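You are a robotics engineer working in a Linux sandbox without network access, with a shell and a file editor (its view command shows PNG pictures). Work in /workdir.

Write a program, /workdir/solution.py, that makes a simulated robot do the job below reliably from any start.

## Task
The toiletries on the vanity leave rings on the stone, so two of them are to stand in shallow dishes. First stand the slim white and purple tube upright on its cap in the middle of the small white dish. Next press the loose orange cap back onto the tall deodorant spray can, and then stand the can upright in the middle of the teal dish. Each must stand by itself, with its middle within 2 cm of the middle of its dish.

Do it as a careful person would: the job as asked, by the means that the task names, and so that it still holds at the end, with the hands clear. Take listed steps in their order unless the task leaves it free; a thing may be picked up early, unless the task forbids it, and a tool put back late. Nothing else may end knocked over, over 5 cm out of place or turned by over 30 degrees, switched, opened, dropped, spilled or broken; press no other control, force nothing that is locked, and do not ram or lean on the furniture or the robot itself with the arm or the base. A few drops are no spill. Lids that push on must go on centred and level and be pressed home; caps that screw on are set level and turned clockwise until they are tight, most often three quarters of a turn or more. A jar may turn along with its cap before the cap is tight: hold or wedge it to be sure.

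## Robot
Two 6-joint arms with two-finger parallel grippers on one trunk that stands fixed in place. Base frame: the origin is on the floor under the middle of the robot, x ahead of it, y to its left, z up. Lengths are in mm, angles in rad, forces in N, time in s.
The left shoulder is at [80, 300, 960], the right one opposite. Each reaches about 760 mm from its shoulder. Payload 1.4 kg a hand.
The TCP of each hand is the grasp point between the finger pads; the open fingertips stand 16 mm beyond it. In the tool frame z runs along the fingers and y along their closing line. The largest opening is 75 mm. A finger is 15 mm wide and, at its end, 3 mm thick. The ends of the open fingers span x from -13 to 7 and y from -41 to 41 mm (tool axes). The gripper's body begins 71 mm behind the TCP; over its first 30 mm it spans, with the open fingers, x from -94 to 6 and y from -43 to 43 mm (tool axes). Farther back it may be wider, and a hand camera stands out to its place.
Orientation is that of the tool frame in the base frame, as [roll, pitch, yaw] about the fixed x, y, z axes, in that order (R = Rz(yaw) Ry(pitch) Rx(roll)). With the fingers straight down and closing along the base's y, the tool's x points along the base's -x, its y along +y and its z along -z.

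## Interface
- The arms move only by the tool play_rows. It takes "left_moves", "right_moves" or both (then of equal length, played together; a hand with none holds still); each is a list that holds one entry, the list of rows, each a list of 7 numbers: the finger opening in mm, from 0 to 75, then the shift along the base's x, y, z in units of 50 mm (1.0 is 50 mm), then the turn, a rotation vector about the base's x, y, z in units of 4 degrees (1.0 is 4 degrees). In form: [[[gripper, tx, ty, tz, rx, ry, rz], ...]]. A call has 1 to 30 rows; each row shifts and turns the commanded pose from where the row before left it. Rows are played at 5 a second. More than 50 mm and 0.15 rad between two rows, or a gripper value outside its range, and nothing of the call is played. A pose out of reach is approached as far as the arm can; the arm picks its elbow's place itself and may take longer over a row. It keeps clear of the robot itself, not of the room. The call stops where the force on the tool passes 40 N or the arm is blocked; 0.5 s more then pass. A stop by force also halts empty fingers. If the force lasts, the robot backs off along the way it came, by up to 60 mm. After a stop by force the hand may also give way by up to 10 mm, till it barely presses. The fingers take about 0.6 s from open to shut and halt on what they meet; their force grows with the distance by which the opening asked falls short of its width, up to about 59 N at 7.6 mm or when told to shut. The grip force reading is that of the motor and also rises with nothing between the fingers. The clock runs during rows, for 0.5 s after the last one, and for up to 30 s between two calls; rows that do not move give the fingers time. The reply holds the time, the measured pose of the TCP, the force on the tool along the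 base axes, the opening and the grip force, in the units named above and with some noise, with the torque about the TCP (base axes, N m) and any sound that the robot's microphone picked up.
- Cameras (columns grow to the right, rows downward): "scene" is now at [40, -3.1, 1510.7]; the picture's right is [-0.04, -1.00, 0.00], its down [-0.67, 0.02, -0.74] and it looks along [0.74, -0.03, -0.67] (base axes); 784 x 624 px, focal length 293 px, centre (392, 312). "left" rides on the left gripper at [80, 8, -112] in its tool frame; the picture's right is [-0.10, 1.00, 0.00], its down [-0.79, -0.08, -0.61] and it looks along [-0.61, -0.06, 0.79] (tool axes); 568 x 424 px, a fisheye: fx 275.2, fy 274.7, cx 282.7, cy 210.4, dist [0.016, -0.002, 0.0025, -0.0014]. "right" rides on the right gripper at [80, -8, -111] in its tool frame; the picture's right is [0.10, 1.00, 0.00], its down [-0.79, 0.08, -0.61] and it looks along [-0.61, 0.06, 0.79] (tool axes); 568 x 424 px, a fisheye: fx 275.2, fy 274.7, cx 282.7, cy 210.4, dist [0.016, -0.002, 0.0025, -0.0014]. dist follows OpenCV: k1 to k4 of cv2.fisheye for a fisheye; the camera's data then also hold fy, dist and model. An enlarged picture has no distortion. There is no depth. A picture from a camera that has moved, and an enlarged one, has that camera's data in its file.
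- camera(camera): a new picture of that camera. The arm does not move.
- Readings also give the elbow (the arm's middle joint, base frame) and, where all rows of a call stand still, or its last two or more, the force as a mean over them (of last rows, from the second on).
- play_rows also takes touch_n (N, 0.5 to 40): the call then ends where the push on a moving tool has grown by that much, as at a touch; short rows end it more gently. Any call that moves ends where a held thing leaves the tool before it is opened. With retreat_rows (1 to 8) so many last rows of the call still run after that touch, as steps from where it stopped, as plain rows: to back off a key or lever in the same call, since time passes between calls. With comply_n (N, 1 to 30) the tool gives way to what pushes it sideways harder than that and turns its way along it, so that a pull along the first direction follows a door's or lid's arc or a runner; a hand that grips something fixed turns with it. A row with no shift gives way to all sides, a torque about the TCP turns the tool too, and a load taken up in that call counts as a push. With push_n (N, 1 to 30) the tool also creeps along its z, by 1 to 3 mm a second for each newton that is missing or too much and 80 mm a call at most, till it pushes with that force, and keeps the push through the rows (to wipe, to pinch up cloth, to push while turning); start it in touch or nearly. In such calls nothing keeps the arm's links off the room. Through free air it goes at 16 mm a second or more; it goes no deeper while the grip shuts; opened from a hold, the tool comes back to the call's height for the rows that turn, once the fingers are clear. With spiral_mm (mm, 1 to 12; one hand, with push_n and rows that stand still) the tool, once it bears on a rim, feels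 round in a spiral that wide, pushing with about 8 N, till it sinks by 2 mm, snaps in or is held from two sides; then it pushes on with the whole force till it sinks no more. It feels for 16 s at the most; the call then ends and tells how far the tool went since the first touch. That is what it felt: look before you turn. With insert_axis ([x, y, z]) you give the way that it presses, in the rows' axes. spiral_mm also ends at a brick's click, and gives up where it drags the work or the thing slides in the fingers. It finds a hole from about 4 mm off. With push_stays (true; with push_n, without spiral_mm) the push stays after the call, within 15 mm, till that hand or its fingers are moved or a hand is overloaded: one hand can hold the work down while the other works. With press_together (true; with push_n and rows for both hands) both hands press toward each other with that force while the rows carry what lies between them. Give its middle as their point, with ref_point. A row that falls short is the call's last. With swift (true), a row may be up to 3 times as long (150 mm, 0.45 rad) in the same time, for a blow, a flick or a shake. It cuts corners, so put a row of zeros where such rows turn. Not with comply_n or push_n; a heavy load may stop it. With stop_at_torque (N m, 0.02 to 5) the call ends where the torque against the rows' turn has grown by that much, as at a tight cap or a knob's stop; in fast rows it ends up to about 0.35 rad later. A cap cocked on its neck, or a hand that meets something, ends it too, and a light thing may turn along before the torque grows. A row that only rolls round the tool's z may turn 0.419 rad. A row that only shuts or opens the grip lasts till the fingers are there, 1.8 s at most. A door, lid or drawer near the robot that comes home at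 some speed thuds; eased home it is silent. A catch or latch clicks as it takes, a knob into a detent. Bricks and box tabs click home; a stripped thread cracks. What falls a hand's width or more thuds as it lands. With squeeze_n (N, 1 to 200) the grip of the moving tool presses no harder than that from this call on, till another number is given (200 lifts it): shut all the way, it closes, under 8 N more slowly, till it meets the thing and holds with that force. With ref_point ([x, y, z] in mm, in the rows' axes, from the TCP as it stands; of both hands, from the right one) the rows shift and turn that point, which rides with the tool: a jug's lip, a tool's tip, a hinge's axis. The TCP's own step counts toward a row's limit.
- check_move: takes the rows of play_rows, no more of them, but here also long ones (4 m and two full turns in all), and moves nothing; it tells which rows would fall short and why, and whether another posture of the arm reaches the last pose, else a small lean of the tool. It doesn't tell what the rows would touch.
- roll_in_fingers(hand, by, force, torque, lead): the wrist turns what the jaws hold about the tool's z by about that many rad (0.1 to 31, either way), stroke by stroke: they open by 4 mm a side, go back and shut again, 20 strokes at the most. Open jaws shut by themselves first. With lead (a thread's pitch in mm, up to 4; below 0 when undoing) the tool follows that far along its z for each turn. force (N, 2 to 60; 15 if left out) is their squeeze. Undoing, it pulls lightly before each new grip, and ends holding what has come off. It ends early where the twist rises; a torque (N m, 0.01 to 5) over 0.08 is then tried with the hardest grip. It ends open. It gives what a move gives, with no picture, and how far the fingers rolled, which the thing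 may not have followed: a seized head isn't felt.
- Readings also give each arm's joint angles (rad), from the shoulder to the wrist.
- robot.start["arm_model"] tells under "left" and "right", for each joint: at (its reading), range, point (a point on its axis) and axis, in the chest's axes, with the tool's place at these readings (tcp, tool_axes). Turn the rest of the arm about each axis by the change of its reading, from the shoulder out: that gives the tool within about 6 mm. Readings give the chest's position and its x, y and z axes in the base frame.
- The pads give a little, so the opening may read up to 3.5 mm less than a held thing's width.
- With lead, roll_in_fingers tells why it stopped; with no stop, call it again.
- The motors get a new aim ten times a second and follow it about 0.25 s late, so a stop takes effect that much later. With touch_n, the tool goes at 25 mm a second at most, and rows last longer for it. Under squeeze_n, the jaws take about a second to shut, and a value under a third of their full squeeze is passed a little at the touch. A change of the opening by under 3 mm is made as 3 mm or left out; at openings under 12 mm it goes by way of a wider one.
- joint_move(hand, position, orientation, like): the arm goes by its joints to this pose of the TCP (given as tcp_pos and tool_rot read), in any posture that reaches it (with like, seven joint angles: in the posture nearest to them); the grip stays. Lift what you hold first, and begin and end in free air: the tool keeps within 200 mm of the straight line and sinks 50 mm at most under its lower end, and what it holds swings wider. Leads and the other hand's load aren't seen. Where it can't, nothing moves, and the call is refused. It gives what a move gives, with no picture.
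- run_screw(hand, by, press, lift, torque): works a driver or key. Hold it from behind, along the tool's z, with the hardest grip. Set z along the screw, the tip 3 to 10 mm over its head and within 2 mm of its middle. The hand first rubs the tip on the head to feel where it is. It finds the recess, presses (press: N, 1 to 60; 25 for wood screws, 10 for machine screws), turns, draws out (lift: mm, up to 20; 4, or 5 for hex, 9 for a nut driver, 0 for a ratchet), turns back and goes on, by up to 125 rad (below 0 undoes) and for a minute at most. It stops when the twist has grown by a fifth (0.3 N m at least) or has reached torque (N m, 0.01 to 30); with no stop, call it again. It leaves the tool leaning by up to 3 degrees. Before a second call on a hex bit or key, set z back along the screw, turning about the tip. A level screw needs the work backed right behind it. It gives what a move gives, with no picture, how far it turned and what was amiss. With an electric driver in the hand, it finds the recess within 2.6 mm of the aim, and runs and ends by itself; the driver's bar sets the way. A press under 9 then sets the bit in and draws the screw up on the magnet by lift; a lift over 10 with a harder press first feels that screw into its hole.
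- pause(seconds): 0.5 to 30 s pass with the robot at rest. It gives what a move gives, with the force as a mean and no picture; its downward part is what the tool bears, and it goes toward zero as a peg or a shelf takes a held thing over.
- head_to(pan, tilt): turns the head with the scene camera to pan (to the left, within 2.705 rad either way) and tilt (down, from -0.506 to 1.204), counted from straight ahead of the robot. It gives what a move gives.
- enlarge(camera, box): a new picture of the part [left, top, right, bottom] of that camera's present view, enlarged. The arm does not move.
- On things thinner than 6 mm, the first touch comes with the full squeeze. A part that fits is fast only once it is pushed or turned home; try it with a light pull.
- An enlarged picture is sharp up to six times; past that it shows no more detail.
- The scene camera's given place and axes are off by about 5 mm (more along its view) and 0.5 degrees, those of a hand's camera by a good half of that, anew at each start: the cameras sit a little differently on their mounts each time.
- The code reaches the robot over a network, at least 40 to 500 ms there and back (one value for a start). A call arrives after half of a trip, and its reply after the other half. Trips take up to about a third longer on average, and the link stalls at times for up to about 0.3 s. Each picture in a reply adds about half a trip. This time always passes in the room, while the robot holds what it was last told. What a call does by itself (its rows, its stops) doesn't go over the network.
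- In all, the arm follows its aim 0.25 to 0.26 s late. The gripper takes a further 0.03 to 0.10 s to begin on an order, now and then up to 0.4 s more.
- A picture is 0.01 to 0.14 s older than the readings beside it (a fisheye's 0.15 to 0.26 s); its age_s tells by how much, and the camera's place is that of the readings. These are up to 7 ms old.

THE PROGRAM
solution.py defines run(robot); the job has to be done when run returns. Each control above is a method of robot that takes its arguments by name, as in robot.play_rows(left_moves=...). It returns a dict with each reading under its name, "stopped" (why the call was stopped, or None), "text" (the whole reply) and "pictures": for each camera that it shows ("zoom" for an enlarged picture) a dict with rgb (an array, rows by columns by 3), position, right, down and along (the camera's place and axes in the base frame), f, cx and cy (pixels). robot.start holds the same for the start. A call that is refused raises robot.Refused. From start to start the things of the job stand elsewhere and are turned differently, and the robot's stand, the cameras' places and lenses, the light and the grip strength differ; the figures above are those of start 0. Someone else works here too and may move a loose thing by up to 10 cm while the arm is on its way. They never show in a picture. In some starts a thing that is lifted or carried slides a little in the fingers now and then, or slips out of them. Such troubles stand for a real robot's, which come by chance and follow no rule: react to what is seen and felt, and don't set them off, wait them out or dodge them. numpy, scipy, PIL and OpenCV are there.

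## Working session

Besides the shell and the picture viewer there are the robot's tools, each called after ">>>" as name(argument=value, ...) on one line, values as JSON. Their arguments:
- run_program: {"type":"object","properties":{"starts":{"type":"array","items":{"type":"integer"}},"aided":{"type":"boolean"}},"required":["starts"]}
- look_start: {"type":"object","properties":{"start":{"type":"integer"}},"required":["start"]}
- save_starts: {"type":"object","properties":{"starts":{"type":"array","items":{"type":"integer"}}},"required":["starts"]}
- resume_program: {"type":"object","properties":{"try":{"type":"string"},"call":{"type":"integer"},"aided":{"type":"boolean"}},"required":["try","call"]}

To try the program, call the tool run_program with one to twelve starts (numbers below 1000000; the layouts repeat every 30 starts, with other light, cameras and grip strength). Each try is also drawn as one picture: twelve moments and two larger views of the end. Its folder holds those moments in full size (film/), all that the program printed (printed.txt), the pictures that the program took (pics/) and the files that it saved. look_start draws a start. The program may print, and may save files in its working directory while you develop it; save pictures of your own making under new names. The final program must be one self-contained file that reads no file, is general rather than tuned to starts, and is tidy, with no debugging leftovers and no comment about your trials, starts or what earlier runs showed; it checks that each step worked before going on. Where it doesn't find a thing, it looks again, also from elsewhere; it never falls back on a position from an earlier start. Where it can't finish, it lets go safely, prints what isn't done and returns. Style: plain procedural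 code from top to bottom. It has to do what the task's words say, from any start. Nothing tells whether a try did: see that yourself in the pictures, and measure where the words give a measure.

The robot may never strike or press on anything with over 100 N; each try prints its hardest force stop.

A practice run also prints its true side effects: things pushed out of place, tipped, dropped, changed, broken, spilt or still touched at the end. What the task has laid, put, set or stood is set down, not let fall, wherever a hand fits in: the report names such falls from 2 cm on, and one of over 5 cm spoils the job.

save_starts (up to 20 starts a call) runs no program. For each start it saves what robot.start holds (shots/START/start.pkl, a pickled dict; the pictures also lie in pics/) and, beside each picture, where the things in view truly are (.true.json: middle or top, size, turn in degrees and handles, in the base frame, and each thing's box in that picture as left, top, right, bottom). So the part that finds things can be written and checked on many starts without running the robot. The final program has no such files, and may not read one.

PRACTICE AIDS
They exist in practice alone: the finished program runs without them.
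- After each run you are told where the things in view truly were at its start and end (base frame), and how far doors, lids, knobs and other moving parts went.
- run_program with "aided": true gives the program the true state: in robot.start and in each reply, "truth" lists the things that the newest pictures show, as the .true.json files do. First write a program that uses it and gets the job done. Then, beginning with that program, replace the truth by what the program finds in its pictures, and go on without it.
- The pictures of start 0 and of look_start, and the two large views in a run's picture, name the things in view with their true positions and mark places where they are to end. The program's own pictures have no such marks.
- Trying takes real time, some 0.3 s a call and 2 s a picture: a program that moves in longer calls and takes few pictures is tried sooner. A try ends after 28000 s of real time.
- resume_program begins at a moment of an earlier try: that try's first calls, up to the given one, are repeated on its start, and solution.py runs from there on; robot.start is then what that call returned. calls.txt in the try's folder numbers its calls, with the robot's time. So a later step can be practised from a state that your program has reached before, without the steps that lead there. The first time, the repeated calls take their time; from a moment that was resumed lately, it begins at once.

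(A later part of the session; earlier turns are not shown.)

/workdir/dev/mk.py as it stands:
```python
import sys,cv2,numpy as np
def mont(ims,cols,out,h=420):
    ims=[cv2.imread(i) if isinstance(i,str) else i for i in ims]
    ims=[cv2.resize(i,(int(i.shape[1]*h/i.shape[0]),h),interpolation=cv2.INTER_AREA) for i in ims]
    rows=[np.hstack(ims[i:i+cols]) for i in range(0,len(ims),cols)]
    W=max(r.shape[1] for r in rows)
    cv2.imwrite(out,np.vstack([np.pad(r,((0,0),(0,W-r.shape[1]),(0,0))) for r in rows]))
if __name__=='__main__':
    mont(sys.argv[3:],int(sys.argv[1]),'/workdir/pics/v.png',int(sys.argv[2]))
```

```bash
cd /workdir/dev; cat mk.sh; wc -l p[1-6]_*.py dbg.py lib.py; cat p1_geom.py p2_vision.py
```

```text
#!/bin/bash
cd /workdir/dev; cat "$@" > ../solution.py
  146 p1_geom.py
  199 p2_vision.py
   86 p3_motion.py
  103 p4_look.py
  127 p5_plan.py
  211 p6_task.py
   38 dbg.py
   46 lib.py
  956 total
import cv2
import numpy as np
from scipy.spatial.transform import Rotation

UP = np.array([0.0, 0.0, 1.0])
COUNTER = 895.0


def turn(vector):
    """Rotation matrix of a rotation vector."""
    return Rotation.from_rotvec(vector).as_matrix()


def turn_between(start, end):
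    """Rotation vector (base axes) that takes one orientation to another."""
    return Rotation.from_matrix(end @ start.T).as_rotvec()


def unit(vectors):
    return vectors / (np.linalg.norm(vectors, axis=-1, keepdims=True) + 1e-12)


def grid(*axes):
    return np.stack(np.meshgrid(*axes, indexing="ij"), -1).reshape(-1, len(axes))


def tool_axes(pitch, yaw):
    """Tool frame with level jaws, the fingers pitched down and yawed (degrees)."""
    pitch, yaw = np.radians([pitch, yaw])
    along = np.array([np.cos(pitch) * np.cos(yaw), np.cos(pitch) * np.sin(yaw), -np.sin(pitch)])
    across = np.array([-np.sin(yaw), np.cos(yaw), 0.0])
    return np.column_stack([np.cross(across, along), across, along])


def rings(sections):
    """Points on a stack of ellipses, each given as (half width, half depth, height)."""
    angle = np.linspace(0, 2 * np.pi, 48, endpoint=False)
    return np.concatenate([np.column_stack([a * np.cos(angle), b * np.sin(angle), 0 * angle + z])
                           for a, b, z in sections])


def lathe(*profile):
    return rings([(r, r, z) for r, z in profile])


TUBE_SECTIONS = np.array([(11.5, 11.5, 0), (12.7, 12.7, 1.5), (13.3, 13.3, 21), (15.6, 10.8, 50),
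                          (17.8, 6.4, 80), (19.3, 1.6, 103), (19.5, 1.0, 110)])
# The part of each thing whose outline is looked for, and the room that the whole of it takes.
SHAPES = {
    "teal dish": lathe((40, 6), (49, 14), (55, 25.5), (54.5, 27)),
    "white dish": lathe((42.6, 20), (42.2, 21.3)),
    "candle": lathe((45.5, 52.5)),
    "can": lathe((24.9, 4.3), (24.9, 148.7)),
    "cap": lathe((24.6, 0), (24.6, 38.7), (23.3, 40)),
    "tube": rings(TUBE_SECTIONS),
}
BODIES = dict(SHAPES, candle=lathe((50, 0), (50, 75)), can=lathe((25, 0), (25, 50), (25, 100), (25, 150), (20, 182)))
FLOORS = {"white dish": 7.0, "teal dish": 9.0}
CAP_SEAT = 151.5


# ---------------------------------------------------------------- cameras

def make_view(picture):
    """A picture with its camera's pose as a place and a matrix of axes."""
    u, _, v = np.linalg.svd(np.column_stack([picture["right"], picture["down"], picture["along"]]))
    return dict(picture, place=np.array(picture["position"], float), axes=u @ v)


def to_pixels(view, rays):
    """Pixels of directions given in the camera's own axes."""
    if "dist" in view:
        radius = np.hypot(rays[..., 0], rays[..., 1]) + 1e-9
        angle = np.arctan2(radius, rays[..., 2])
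        scale = angle * np.polyval([*view["dist"][::-1], 1], np.minimum(angle, 1.3) ** 2) / radius
    else:
        scale = 1 / np.maximum(rays[..., 2], 1e-3)
    return np.stack([view["cx"] + view["f"] * scale * rays[..., 0],
                     view["cy"] + view.get("fy", view["f"]) * scale * rays[..., 1]], -1)


def project(view, points):
    return to_pixels(view, (points - view["place"]) @ view["axes"])


def in_picture(view, pixels):
    height, width = view["rgb"].shape[:2]
    inside = ((pixels > 3) & (pixels < [width - 4, height - 4])).all(-1)
    if "dist" in view:
        inside &= np.linalg.norm(pixels - [view["cx"], view["cy"]], axis=-1) < 1.05 * view["f"]
    return inside


def sample(image, pixels):
    """Image values at an array of sub-pixel places."""
    flat = pixels.reshape(-1, 2).astype(np.float32)
    padded = np.pad(flat, ((0, -len(flat) % 1024), (0, 0))).reshape(-1, 1024, 2)
    values = cv2.remap(image, padded, None, cv2.INTER_LINEAR, borderMode=cv2.BORDER_REPLICATE)
    return values.reshape(-1, *image.shape[2:])[:len(flat)].reshape(pixels.shape[:-1] + image.shape[2:])


def straight_edges(view):
    """End directions (camera axes) of the straight edges in a picture."""
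    grey = cv2.cvtColor(view["rgb"], cv2.COLOR_RGB2GRAY)
    found = []
    for pan in (-0.5, 0.5):
        facing, focal, centre = turn([0, pan, 0]), max(300.0, view["f"]), np.array([200, 290])
        columns, rows = np.meshgrid(np.arange(-200, 200), np.arange(-290, 290))
        flat = sample(grey, to_pixels(view, np.stack([columns, rows, 0 * rows + focal], -1) @ facing.T))
        lines = cv2.createLineSegmentDetector().detect(flat)[0]
        if lines is not None:
            ends = np.insert(lines.reshape(-1, 2, 2) - centre, 2, focal, axis=2) @ facing.T
            found.append(unit(ends[in_picture(view, to_pixels(view, ends)).all(1)]))
    return np.concatenate(found) if found else np.zeros((0, 2, 3))


def straighten(view, search):
    """Turn the camera's axes, by up to `search` degrees, till the room's edges run true."""
    ends = straight_edges(view)
    if "dist" in view:
        right, down = np.moveaxis(to_pixels(view, ends.mean(1)) - [view["cx"], view["cy"]], 1, 0) / view["f"]
        on_gripper = (down > -0.2) & (np.abs(right) < np.minimum(0.75, 0.52 + down))
        ends = ends[~on_gripper]
    normals = np.cross(ends[:, 0], ends[:, 1])
    lengths = np.linalg.norm(normals, axis=1)
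    normals, lengths = unit(normals[lengths > 0.05]), lengths[lengths > 0.05]
    if len(normals) < 15:
        return False
    steps = np.radians(np.linspace(-search, search, 2 * int(search / 1.2) + 1))
    trials = turn(grid(steps, steps, steps)) @ view["axes"]
    misses = np.abs(trials @ normals.T).min(1)
    axes = trials[(np.exp(-0.5 * (misses / 0.02) ** 2) @ np.minimum(lengths, 0.3)).argmax()]
    for spread in (0.02, 0.012, 0.008, 0.006, 0.006, 0.006):
        seen = normals @ axes.T
        nearest = np.eye(3)[np.abs(seen).argmin(1)]
        miss, slope = (seen * nearest).sum(1), np.cross(seen, nearest)
        sigma = spread * np.maximum(1, 0.15 / lengths)
        weighted = slope.T * np.exp(-0.5 * (miss / sigma / 1.5) ** 2) / sigma ** 2
        information = weighted @ slope + 50 * np.eye(3)
        axes = turn(-np.linalg.solve(information, weighted @ miss)) @ axes
    if np.linalg.eigvalsh(information)[0] < np.radians(0.6) ** -2:
        return False
    view["axes"] = axes
    return True


# ---------------------------------------------------------------- finding things

def colours(view):
    """The picture in units of the stone's colour, so that light and colour cast drop out."""
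    if "colours" not in view:
        rgb = view["rgb"].astype(np.float32) + 4
        pixels = project(view, grid(np.arange(400, 800, 15), np.arange(-400, 400, 15), [COUNTER]))
        stone = sample(rgb, pixels[in_picture(view, pixels)]) if in_picture(view, pixels).sum() > 100 else rgb[::8, ::8]
        stone = stone.reshape(-1, 3)
        stone = stone[stone[:, 1] >= np.percentile(stone[:, 1], 50)]
        view["colours"] = rgb / np.median(stone, 0).astype(np.float32)
    return view["colours"]


def ramp(value, low, high):
    return np.clip((value - low) / (high - low), 0, 1)


def likeness(view, name):
    """How much each pixel looks like the surface of a thing, from 0 to 1."""
    if name not in view:
        red, green, blue = np.moveaxis(np.log(cv2.GaussianBlur(colours(view), (0, 0), 0.8)), 2, 0)
        warm = ramp(red - blue, 0.25, 0.55) * ramp(green - blue, 0.0, 0.15)
        if name == "cap":
            view[name] = warm * ramp(red, -0.85, -0.6) * ramp(red - green, 0.15, 0.3)
        elif name == "can":
            view[name] = warm * ramp(green, -0.45, -0.8)
        elif name == "teal dish":
            view[name] = ramp(np.minimum(green, blue) - red, 0.12, 0.35)
        elif name == "tube":
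            view[name] = ramp(blue - (red + green) / 2, -0.02, 0.2) * ramp(green - red, 0.2, 0.1)
        else:
            view[name] = 6 * np.maximum(np.minimum(red, blue), -0.6)
    return view[name]


def outline(view, name, foot, axes, count=120):
    """Points along a thing's outline in a view, in its own axes, and their outward directions."""
    eye, shape = (view["place"] - foot) @ axes, SHAPES[name]
    ahead = unit(shape.mean(0) - eye)
    across = unit(np.cross(ahead, [0.01, 0.02, 1]))
    plane = np.column_stack([across, np.cross(ahead, across)])
    if name == "can":
        radius, half = shape[0, 0], np.arccos(min(0.9, shape[0, 0] / np.hypot(*eye[:2])))
        arc = np.arctan2(eye[1], eye[0]) + np.linspace(-half, half, 20)
        loop = np.concatenate([np.column_stack([radius * np.cos(a), radius * np.sin(a), 0 * a + z])
                               for a, z in ((arc, shape[0, 2]), (arc[::-1], shape[-1, 2]))])
    else:
        flat = (shape - eye) @ plane / ((shape - eye) @ ahead)[:, None]
        loop = shape[cv2.convexHull((1000 * flat).astype(np.float32), returnPoints=False)[:, 0]]
    loop = np.vstack([loop, loop[:1]])
    flat = (loop - eye) @ plane / ((loop - eye) @ ahead)[:, None]
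    sides = np.diff(flat, axis=0)
    run_up = np.concatenate([[0], np.cumsum(np.linalg.norm(sides, axis=1))])
    stations = (np.arange(count) + 0.5) * run_up[-1] / count
    points = np.column_stack([np.interp(stations, run_up, loop[:, k]) for k in range(3)])
    sides = unit(sides[np.searchsorted(run_up, stations) - 1])
    sense = np.sign((flat[:-1, 0] * flat[1:, 1] - flat[:-1, 1] * flat[1:, 0]).sum())
    return points, sense * np.column_stack([sides[:, 1], -sides[:, 0]]) @ plane.T


def tube_skin():
    """Points all over the tube, their normals, and how blue and how dark its print is there."""
    degrees, z = grid(np.arange(6, 360, 12), np.arange(2, 109, 3)).T
    wide, deep = (np.interp(z, TUBE_SECTIONS[:, 2], TUBE_SECTIONS[:, k]) for k in (0, 1))
    cos, sin = np.cos(np.radians(degrees)), np.sin(np.radians(degrees))

    def patch(first, last, low, high):
        return ramp(np.minimum(degrees - first, last - degrees), -8, 8) * ramp(np.minimum(z - low, high - z), -2, 2)

    along_band = (degrees - 215) / 145
    band = (along_band > 0) * ramp(np.abs(z - 36 - 17.5 * along_band) - 5.5 * along_band, 2, -1)
    barcode = patch(56, 124, 27, 45.5)
    tint = 0.25 + 0.1 * (z > 21) + 0.27 * (patch(0, 180, 21, 115) - barcode) + 0.65 * band
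    ink = (band + 0.7 * barcode + 0.3 * patch(-9, 369, 19.5, 22) + 0.25 * patch(32, 135, 53, 97) + 0.5 * patch(32, 140, 101, 107)
           + 0.55 * patch(220, 318, 66, 78) + 0.35 * patch(222, 312, 95, 99.5) + 0.3 * patch(240, 300, 26, 31))
    return np.column_stack([wide * cos, deep * sin, z]), unit(np.column_stack([deep * cos, wide * sin, 0 * z])), tint, ink


def darkness(view, scale):
    """How much darker each pixel is than its surroundings, for print seen at `scale` pixels a mm."""
    size = int(6 * scale) * 2 + 1
    if size not in view:
        light = np.log(colours(view)[..., 1])
        view[size] = cv2.GaussianBlur(np.minimum(cv2.morphologyEx(light, cv2.MORPH_BLACKHAT, np.ones((size, size))), 1.0),
                                      (0, 0), 1.2 * scale)
    return view[size]


def correlation(seen, expected, weights):
    weights = weights / np.maximum(weights.sum(1, keepdims=True), 0.6 * len(expected))
    seen, expected = (values - (weights * values).sum(1, keepdims=True) / weights.sum(1, keepdims=True)
                      for values in (seen, expected))
    return (weights * seen * expected).sum(1) / np.sqrt(
        ((weights * seen ** 2).sum(1) + 0.003) * ((weights * expected ** 2).sum(1) + 0.003))


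def match_tube(view, feet, axes):
    """Correlation of the picture with the tube's print and its plain surroundings."""
    middle = feet.mean(0)
    skin, normals, tint, ink = tube_skin()
    facing = normals @ unit((view["place"] - middle) @ axes * [1, 1, 0]) > 0.35
    points, outward = outline(view, "tube", middle, axes, 90)
    points = np.vstack([skin[facing], points + 2 * outward, points + 4.5 * outward])
    pixels = project(view, feet[:, None] + points @ axes.T)
    weights = in_picture(view, pixels) * ramp(sample(colours(view)[..., 2], pixels), 0.15, 0.35) + 1e-6
    scale = view["f"] / np.linalg.norm(view["place"] - middle - 55 * axes[:, 2])
    return (0.6 * correlation(sample(likeness(view, "tube"), pixels), np.append(tint[facing], [0.09] * 180), weights)
            + 0.4 * correlation(sample(darkness(view, min(scale, 4)), pixels[:, :-180]), ink[facing], weights[:, :-180]))


def match(view, name, feet, axes):
    """How well the thing would explain the picture with its foot at each of some places, up to 1."""
    if name == "tube":
        return match_tube(view, feet, axes)
    middle, inset = feet.mean(0), 5.5 if name == "can" else 2.5
    points, outward = outline(view, name, middle, axes, 60)
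    pixels = [project(view, feet[:, None] + (points + way * outward) @ axes.T) for way in (-inset, 3)]
    seen = in_picture(view, pixels[1])
    inside, outside = (sample(likeness(view, name), where) for where in pixels)
    return (np.clip(inside - outside, -1, 1) * seen).sum(1) / np.maximum(seen.sum(1), 36)


def edge_offsets(view, pixels, normals, reach):
    """Distance along each normal to the best colour step within reach, and the step's height."""
    steps = np.arange(-reach - 1.5, reach + 1.6, 0.5)
    tangents = normals[:, ::-1] * [1, -1]
    strips = (pixels[:, None, None] + steps[None, :, None, None] * normals[:, None, None]
              + np.arange(-2, 3)[None, None, :, None] * tangents[:, None, None])
    profile = sample(colours(view), strips).mean(2)
    profile = profile + 2 * (profile - profile.mean(2, keepdims=True))
    change = np.linalg.norm(profile[:, 4:] + profile[:, 3:-1] - profile[:, 1:-3] - profile[:, :-4], axis=2) / 2
    steps = steps[3:-3]
    peaks = (change[:, 1:-1] >= change[:, :-2]) & (change[:, 1:-1] > change[:, 2:])
    best = (np.sqrt(change[:, 1:-1]) * peaks * np.exp(-0.7 * (steps / reach) ** 2)).argmax(1)
    before, at, after = (change[np.arange(len(best)), best + k] for k in range(3))
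    offsets = steps[best] + 0.25 * np.clip((before - after) / (before - 2 * at + after - 1e-9), -1, 1)
    return offsets, at * peaks.any(1)


def refine(views, name, foot, axes, leeway):
    """Fit a thing's outline to the edges. leeway: how far off x, y, z (mm) and the three turns (rad) may be.

    Returns the foot, the axes and the share of the outline that lies on an edge."""
    leeway = np.maximum(leeway, 1e-5)
    moved, share = np.zeros(6), 0.0
    for doubt in (4, 3, 2, 1.4, 1, 0.7, 0.7):
        normal_matrix, pull, shares = np.diag(leeway ** -2.0), -moved / leeway ** 2, []
        for view in views:
            points, outward = outline(view, name, foot, axes)
            arms, outward = points @ axes.T, outward @ axes.T
            pixels = project(view, foot + arms)
            normals = unit(project(view, foot + arms + outward) - pixels)
            scale = view["f"] / np.linalg.norm(foot + arms.mean(0) - view["place"])
            reach = max(2.0, round(2 * doubt * scale) / 2)
            offsets, height = edge_offsets(view, pixels, normals, reach)
            slopes = np.column_stack([((project(view, foot + arms + 0.1 * way) - pixels) * normals).sum(1) / 0.1
                                      for way in np.eye(3)])
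            slopes = np.hstack([slopes, np.cross(arms, slopes)])
            seen = in_picture(view, pixels)
            weights = seen * ramp(height, 0.02, 0.15) / (1 + (offsets / (0.3 * reach)) ** 2) ** 2
            normal_matrix = normal_matrix + (slopes.T * weights) @ slopes
            pull = pull + (slopes.T * weights) @ offsets
            shares.append((seen & (height > 0.05) & (np.abs(offsets) < max(1.0, 0.6 * scale))).sum() / max(seen.sum(), 50))
        step = np.linalg.solve(normal_matrix, pull)
        foot, axes, moved, share = foot + step[:3], turn(step[3:]) @ axes, moved + step, min(shares)
    return foot, axes, share


def climb(view, name, foot, axes, free):
    """Improve a match in ever finer steps; free marks which of x, y, z and the three turns may change."""
    for step in (3.0, 2.0, 2.0, 1.0, 1.0, 0.5):
        shifts = grid(*[[-step, 0, step] if loose else [0] for loose in free[:3]])
        swings = [0 * UP] + [sense * step * size * way for way, loose, size in zip(np.eye(3), free[3:], (0.015, 0.015, 0.04))
                             for sense in (-1, 1) if loose]
        middle, trials = SHAPES[name].mean(0), []
        for swing in swings:
            turned = turn(swing) @ axes
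            feet = foot + shifts + (axes - turned) @ middle
            scores = match(view, name, feet, turned)
            trials.append((scores.max(), feet[scores.argmax()], turned))
        score, foot, axes = max(trials, key=lambda trial: trial[0])
    return score, foot, axes


def scan(view, name, poses):
    """Search the whole counter for a thing in any of some poses (height of the foot, axes)."""
    found = []
    for corner in grid(np.arange(330, 800, 96), np.arange(-432, 430, 96)):
        for height, axes in poses:
            feet = grid(corner[0] + np.arange(0, 96, 4), corner[1] + np.arange(0, 96, 4), [COUNTER + height])
            middles = project(view, feet + axes @ SHAPES[name].mean(0))
            feet = feet[sample(likeness(view, name), middles) > 0.25] if name == "tube" else feet
            if len(feet):
                scores = match(view, name, feet, axes)
                found.append((scores.max(), feet[scores.argmax()], axes))
    return sorted(found, key=lambda trial: -trial[0])
```

```bash
cd /workdir/dev; cat p3_motion.py p4_look.py p5_plan.py
```

```text
# ---------------------------------------------------------------- arms

STIFFNESS = np.array([80.0, 80.0, 80.0, 80.0, 10.0, 10.0, 10.0])


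def arm_pose(hand, angles):
    """The tool's place and axes at some joint angles, and the Jacobian of both."""
    model, axes, origin, points, spindles = hand["model"], np.eye(3), hand["chest"], [], []
    for point, spindle, swing in zip(np.array(model["point"]), np.array(model["axis"]), angles - model["at"]):
        points.append(axes @ point + origin)
        spindles.append(axes @ spindle)
        axes = axes @ cv2.Rodrigues(spindle * swing)[0]
        origin = points[-1] - axes @ point
    place = axes @ model["tcp"] + origin
    return place, axes @ np.array(model["tool_axes"]).T, np.hstack([np.cross(spindles, place - points), spindles]).T


def joint_angles(hand, place, axes):
    """Joint angles that give a pose of the tool, or None where it is out of reach."""
    angles, (low, high) = np.array(hand["model"]["at"]), np.array(hand["model"]["range"]).T
    weights = np.repeat([1.0, 200.0], 3)
    for _ in range(25):
        now, now_axes, slopes = arm_pose(hand, angles)
        miss, slopes = weights * np.concatenate([place - now, turn_between(now_axes, axes)]), weights[:, None] * slopes
        if np.abs(miss).max() < 0.1:
            return angles
        step = np.linalg.solve(slopes.T @ slopes + 100 * np.eye(7), slopes.T @ miss)
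        angles = np.clip(angles + step * min(1, 0.5 / np.abs(step).max()), low, high)
    return None


def read_pose(world, side):
    """The tool's pose as the motors report it."""
    reply = world["reply"]
    return np.array(reply[side + "_tcp_pos"]), Rotation.from_euler("xyz", reply[side + "_tool_rot"]).as_matrix()


def true_pose(world, side):
    """The tool's pose, corrected by what its camera last saw."""
    place, axes = read_pose(world, side)
    return place + world[side]["shift"], axes @ world[side]["twist"]


def play(world, side, aims, step=20.0, rest=2, **options):
    """Lead the commanded pose through some aims; returns why it was cut short, if it was."""
    hand, rows = world[side], []
    for place, axes in aims:
        shift, spin = place - hand["aim"][0], turn_between(hand["aim"][1], axes)
        count = int(max(1, np.ceil(np.linalg.norm(shift) / step), np.ceil(np.linalg.norm(spin) * 300 / step)))
        rows += [[hand["opening"], *(shift / count / 50), *(np.degrees(spin) / count / 4)]] * count
        hand["aim"] = place, axes
    rows += [[hand["opening"], 0, 0, 0, 0, 0, 0]] * rest
    for first in range(0, len(rows), 30):
        moves = [[[float(value) for value in row] for row in rows[first:first + 30]]]
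        reply = world["reply"] = world["robot"].play_rows(**{side + "_moves": moves}, **options)
        world["snapped"] |= "heard: snap" in reply["text"]
        if reply["stopped"] or "out of reach" in reply["text"]:
            hand["aim"] = read_pose(world, side)
            return reply["stopped"] or "out of reach"
    return None


def move(world, side, poses, step=20.0):
    """Move the tool through true poses."""
    hand = world[side]
    return play(world, side, [(np.array(place) - hand["shift"], axes @ hand["twist"].T) for place, axes in poses], step)


def settle(world, side, place, axes, within=1.5, tries=4):
    """Nudge the command till the soft joints have really brought the tool to a pose."""
    hand = world[side]
    for _ in range(tries):
        now, now_axes = true_pose(world, side)
        shift, spin = place - now, turn_between(now_axes, axes)
        if np.linalg.norm(shift) < within and np.linalg.norm(spin) < 0.012 * within:
            break
        if play(world, side, [(hand["aim"][0] + 0.9 * shift, turn(0.7 * spin) @ hand["aim"][1])], 10.0):
            break


def set_opening(world, side, opening, **options):
    world[side]["opening"] = opening
    play(world, side, [], rest=5, **options)
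    return world["reply"][side + "_finger_gap"]


# ---------------------------------------------------------------- looking

GOOD_MATCH = {"teal dish": 0.45, "white dish": 0.35, "candle": 0.5, "can": 0.3, "cap": 0.4, "tube": 0.5}


def middle_of(name, foot, axes):
    return foot + axes @ SHAPES[name].mean(0)


def fit(view, name, foot, axes, free):
    """Bring a thing's pose onto its picture; free marks which of x, y, z and the three turns may change."""
    if name == "tube":
        return climb(view, name, foot, axes, free)
    foot, axes, _ = refine([view], name, foot, axes, np.array(free) * [5, 5, 5, 0.1, 0.1, 0.1])
    return match(view, name, foot[None], axes)[0], foot, axes


def counter_view(world):
    """The counter enlarged from the head, with the camera's axes set right by the room's edges."""
    whole = make_view(world["robot"].camera(camera="scene")["pictures"]["scene"])
    given = whole["axes"]
    straighten(whole, 1.5)
    corners = np.clip(project(whole, grid([370, 850], [-400, 400], [COUNTER])), 0, np.array(whole["rgb"].shape[1::-1]) - 1)
    box = [int(value) for value in (*corners.min(0), *corners.max(0))]
    view = make_view(world["robot"].enlarge(camera="scene", box=box)["pictures"]["zoom"])
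    view["axes"] = whole["axes"] @ given.T @ view["axes"]
    return view


def hand_view(world, side):
    """A picture from a hand, with the hand's orientation set right by the room's edges."""
    hand = world[side]
    view = make_view(world["robot"].camera(camera=side)["pictures"][side])
    place, axes = read_pose(world, side)
    mount, mount_axes = (view["place"] - place) @ axes, axes.T @ view["axes"]
    view["axes"] = axes @ hand["twist"] @ mount_axes
    if straighten(view, 2.5 if hand["levelled"] else 9):
        hand["twist"], hand["levelled"] = axes.T @ view["axes"] @ mount_axes.T, True
    view["place"] = place + hand["shift"] + axes @ hand["twist"] @ mount
    return view


def locate(world, view, name):
    """A thing's best match anywhere on the counter, in a dish or, for the cap, on the can."""
    things, free = world["things"], [1, 1, 0, 0, 0, name == "tube"]
    turns = np.radians(np.arange(0, 360, 24)) if name == "tube" else [0]
    found = [fit(view, name, foot, axes, free)
             for _, foot, axes in scan(view, name, [(0, turn(UP * angle)) for angle in turns])[:5]]
    if name == "cap" and "can" in things:
        score, foot, axes = fit(view, name, things["can"][0] + UP * CAP_SEAT, np.eye(3), free)
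        found.append((score + 0.1, foot, axes))
    score, foot, axes = max(found, key=lambda trial: trial[0], default=(0, None, None))
    for dish, floor in FLOORS.items():
        if score and name in GRIPS and dish in things and np.linalg.norm(foot - things[dish][0]) < 38:
            ray = foot - view["place"]
            score, foot, axes = fit(view, name, foot + ray * floor / ray[2], axes, free)
    return score, foot, axes


def survey(world):
    """Find everything afresh from the head."""
    view, world["things"] = counter_view(world), {}
    for name in SHAPES:
        score, foot, axes = locate(world, view, name)
        dbg_found(world, name, score, foot, axes)
        if score > GOOD_MATCH[name]:
            world["things"][name] = foot, axes
    world["overview"] = view


def sight(world, side, target, doubt):
    """Correct a hand's place by the things its camera shows, above all by the target.

    Returns the view, or None if the target is not where it should be."""
    view, hand = hand_view(world, side), world[side]
    things = {name: pose for name, pose in world["things"].items()
              if name == target or in_picture(view, project(view, middle_of(name, *pose)))}
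    error = np.zeros(3)
    for width, step in ((doubt, 4.0), (3.0, 1.5)):
        errors = error + grid(*[np.arange(-width, width + 0.1, step)] * 3)
        total = sum((2 if name == target else 1) * np.maximum(match(view, name, foot + errors, axes), 0)
                    for name, (foot, axes) in things.items())
        error = errors[total.argmax()]
    information, pull, log = np.eye(3) / 100, error / 100, []
    for name, (foot, axes) in things.items():
        score, seen, _ = fit(view, name, foot + error, axes, [1, 1, 1, 0, 0, name == "tube"])
        log.append((name, score, seen - foot))
        if score > GOOD_MATCH[name]:
            ray = middle_of(name, seen, axes) - view["place"]
            distance, along = np.linalg.norm(ray), np.outer(unit(ray), unit(ray))
            weight = (np.eye(3) - along) / (0.7 if name == target else 2 + 0.005 * distance) ** 2
            weight += along / (distance * (0.02 if name in ("cap", "can") else 0.05)) ** 2
            information, pull = information + weight, pull + weight @ (seen - foot)
    error = np.linalg.solve(information, pull)
    foot, axes = things[target]
    score, seen, _ = fit(view, target, foot + error, axes, [1, 1, 0, 0, 0, target == "tube"])
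    dbg_sight(world, side, target, score, seen - foot - error, error, log)
    if score < GOOD_MATCH[target] or np.linalg.norm(seen - foot - error) > 9:
        return None
    hand["shift"], view["place"] = hand["shift"] - error, view["place"] - error
    return view


# ---------------------------------------------------------------- planning

SHOULDERS = {"left": np.array([60.0, 300.0, 960.0]), "right": np.array([60.0, -300.0, 960.0])}
PARKED = {"left": (np.array([300.0, 400.0, 1090.0]), tool_axes(45, 10)),
          "right": (np.array([300.0, -400.0, 1090.0]), tool_axes(45, -10))}
# For each thing: the squeeze in N, and ways to hold it (pitch of the fingers, height of the grip), best first.
GRIPS = {
    "tube": (10, [(38, 42), (44, 50), (32, 48), (26, 58), (20, 68)]),
    "cap": (10, [(38, 26), (44, 25), (34, 29), (52, 24)]),
    "can": (25, [(30, 125), (40, 130), (20, 125), (12, 125)]),
}


def overreach(world, side, place, axes):
    """By how many mm a pose lies beyond the arm's comfortable reach; negative within it."""
    wrist = place - world[side]["shift"] - axes @ [44, 0, 166] - SHOULDERS[side]
    heading = unit(wrist * [1, 1, 0])
    along = unit(heading * (heading @ axes[:, 2]) + UP * axes[2, 2])
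    return np.linalg.norm(wrist - 74 * along - 20 * heading) - 506


def gripper_points(opening):
    """Points on the fingers, body, wrist and camera of a hand, in tool axes."""
    fingers = [grid([low, 7], np.array([1, 1, -1, -1]) * (opening / 2 + np.array([0, thick, 0, thick])), [z])
               for low, thick, z in ((-13, 3, 16), (-13, 7, 0), (-25, 13, -20), (-50, 18, -40), (-94, 24, -60))]
    body = grid([-94, -60, -27, 6], [-45, -15, 15, 45], [-71, -86, -101])
    wrist = lathe((42, -130), (42, -165), (42, -200), (42, -240))[::4] - [44, 0, 0]
    camera = np.vstack([grid([68, 93], [-22, 0, 22], [-128, -100]), grid([20, 45], [-14, 14], [-125, -108])])
    return np.vstack([*fingers, body, wrist, camera])


def path_through(poses, spacing):
    """Poses at even steps along the straight lines between some poses."""
    path = poses[:1]
    for (start, start_axes), (end, end_axes) in zip(poses, poses[1:]):
        spin = turn_between(start_axes, end_axes)
        count = int(max(np.linalg.norm(end - start), 300 * np.linalg.norm(spin)) / spacing) + 1
        path += [(start + share * (end - start), turn(share * spin) @ start_axes)
                 for share in np.arange(1, count + 1) / count]
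    return path


def gap_to(cloud, name, foot, axes):
    """Least distance of some points from the upright cylinder round a thing."""
    body = foot + BODIES[name] @ axes.T
    centre = body.mean(0)[:2]
    radius = np.linalg.norm(body[:, :2] - centre, axis=1).max()
    return np.maximum(np.linalg.norm(cloud[:, :2] - centre, axis=1) - radius, cloud[:, 2] - body[:, 2].max()).min()


def clearance(world, poses, points, spare=()):
    """Least distance from the counter and its things of some points that ride with the tool along a path."""
    cloud = np.vstack([place + points @ axes.T for place, axes in path_through(poses, 10)])
    return min([cloud[:, 2].min() - COUNTER + 8]
               + [gap_to(cloud, name, *pose) for name, pose in world["things"].items() if name not in spare])


def plan_pose(world, side, foot, holds, spare, openings=(75,)):
    """The best way for a hand to come at a thing whose foot is at some place, or None if there is none.

    holds lists pitches, each with the foot's place in tool axes."""
    bearing = np.degrees(np.arctan2(*(foot - SHOULDERS[side])[1::-1]))
    plans = []
    for rank, (pitch, offset) in enumerate(holds):
        for swing in range(-42, 43, 7):
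            axes = tool_axes(pitch, bearing + swing)
            place = foot - axes @ offset
            for steep, way in enumerate((-75 * axes[:, 2], 60 * UP - 40 * axes[:, 2])):
                if max(overreach(world, side, place + back, axes) for back in (0, way)) > 0:
                    continue
                for opening in openings:
                    room = clearance(world, [(place, axes), (place + way, axes)], gripper_points(opening), spare)
                    cost = 2 * rank + 0.1 * abs(swing) + steep + 0.15 * (75 - opening) + max(0, 20 - room)
                    if room > 3:
                        plans.append(dict(cost=cost, place=place, axes=axes, way=way, opening=opening, room=room,
                                          hold=(pitch, offset)))
    return min(plans, key=lambda plan: plan["cost"], default=None)


def holds_for(name):
    return [(pitch, -height * UP @ tool_axes(pitch, 0)) for pitch, height in GRIPS[name][1]]


def plan_route(world, side, place, axes):
    """The lowest path to a pose that keeps the hand and its load clear of everything."""
    start, start_axes = true_pose(world, side)
    points, load = gripper_points(world[side]["opening"] or 50), world["load"]
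    if load:
        points = np.vstack([points, load["offset"] + BODIES[load["name"]][::3] @ load["axes"].T])
    routes = []
    for lift in (12, 25, 40, 55, 75, 100, 130, 160, 190, 220):
        level = start[2] + lift
        corners = [(start + UP * lift, start_axes), (np.array([*place[:2], max(level, place[2])]), axes)]
        path = []
        for spot, spot_axes in path_through([(start + 12 * UP, start_axes)] + corners + [(place, axes)], 20):
            for _ in range(4):
                spot = spot - unit((spot - SHOULDERS[side]) * [1, 1, 0]) * max(0, overreach(world, side, spot, spot_axes))
            path.append((spot, spot_axes))
        room = clearance(world, [pose for pose in path if pose[0][2] > start[2] + min(lift, 35) - 1 or not load], points)
        routes.append((min(room, 14 if load else 30) - lift / 40, path))
    return max(routes, key=lambda route: route[0])[1]


def bare_stone(world, foot):
    """Share of the surface round a place that is speckled like the stone and not smooth like a basin."""
    view = world["overview"]
    if "speckle" not in view:
        light = np.log(colours(view)[..., 1])
        view["speckle"] = cv2.blur(np.abs(light - cv2.GaussianBlur(light, (0, 0), 3)), (11, 11))
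    usual = np.median(sample(view["speckle"], project(view, grid(np.arange(500, 750, 10), np.arange(-250, 250, 10), [COUNTER]))))
    return (sample(view["speckle"], project(view, foot + lathe((20, 0), (40, 0)))) > 0.3 * usual).mean()


def free_spot(world, name, cost_of):
    """A place on the stone, behind the dishes' front rims and clear of the other things, at the least cost."""
    things = world["things"]
    front = min(things[dish][0][0] - SHAPES[dish][:, 0].max() for dish in FLOORS)
    middle = np.mean([things[dish][0][1] for dish in FLOORS])
    spots = []
    for foot in grid(front + np.array([22, 42, 70, 100]), middle + np.arange(-260, 261, 13), [COUNTER]):
        room = min(gap_to(foot + BODIES[name], other, *pose) for other, pose in things.items() if other != name)
        if room > 15:
            spots.append((cost_of(foot) + 0.3 * max(0, 35 - room) + 50 * (1 - bare_stone(world, foot)), foot))
    cost, foot = min(spots, key=lambda spot: spot[0], default=(np.inf, None))
    return foot if cost < np.inf else None
```

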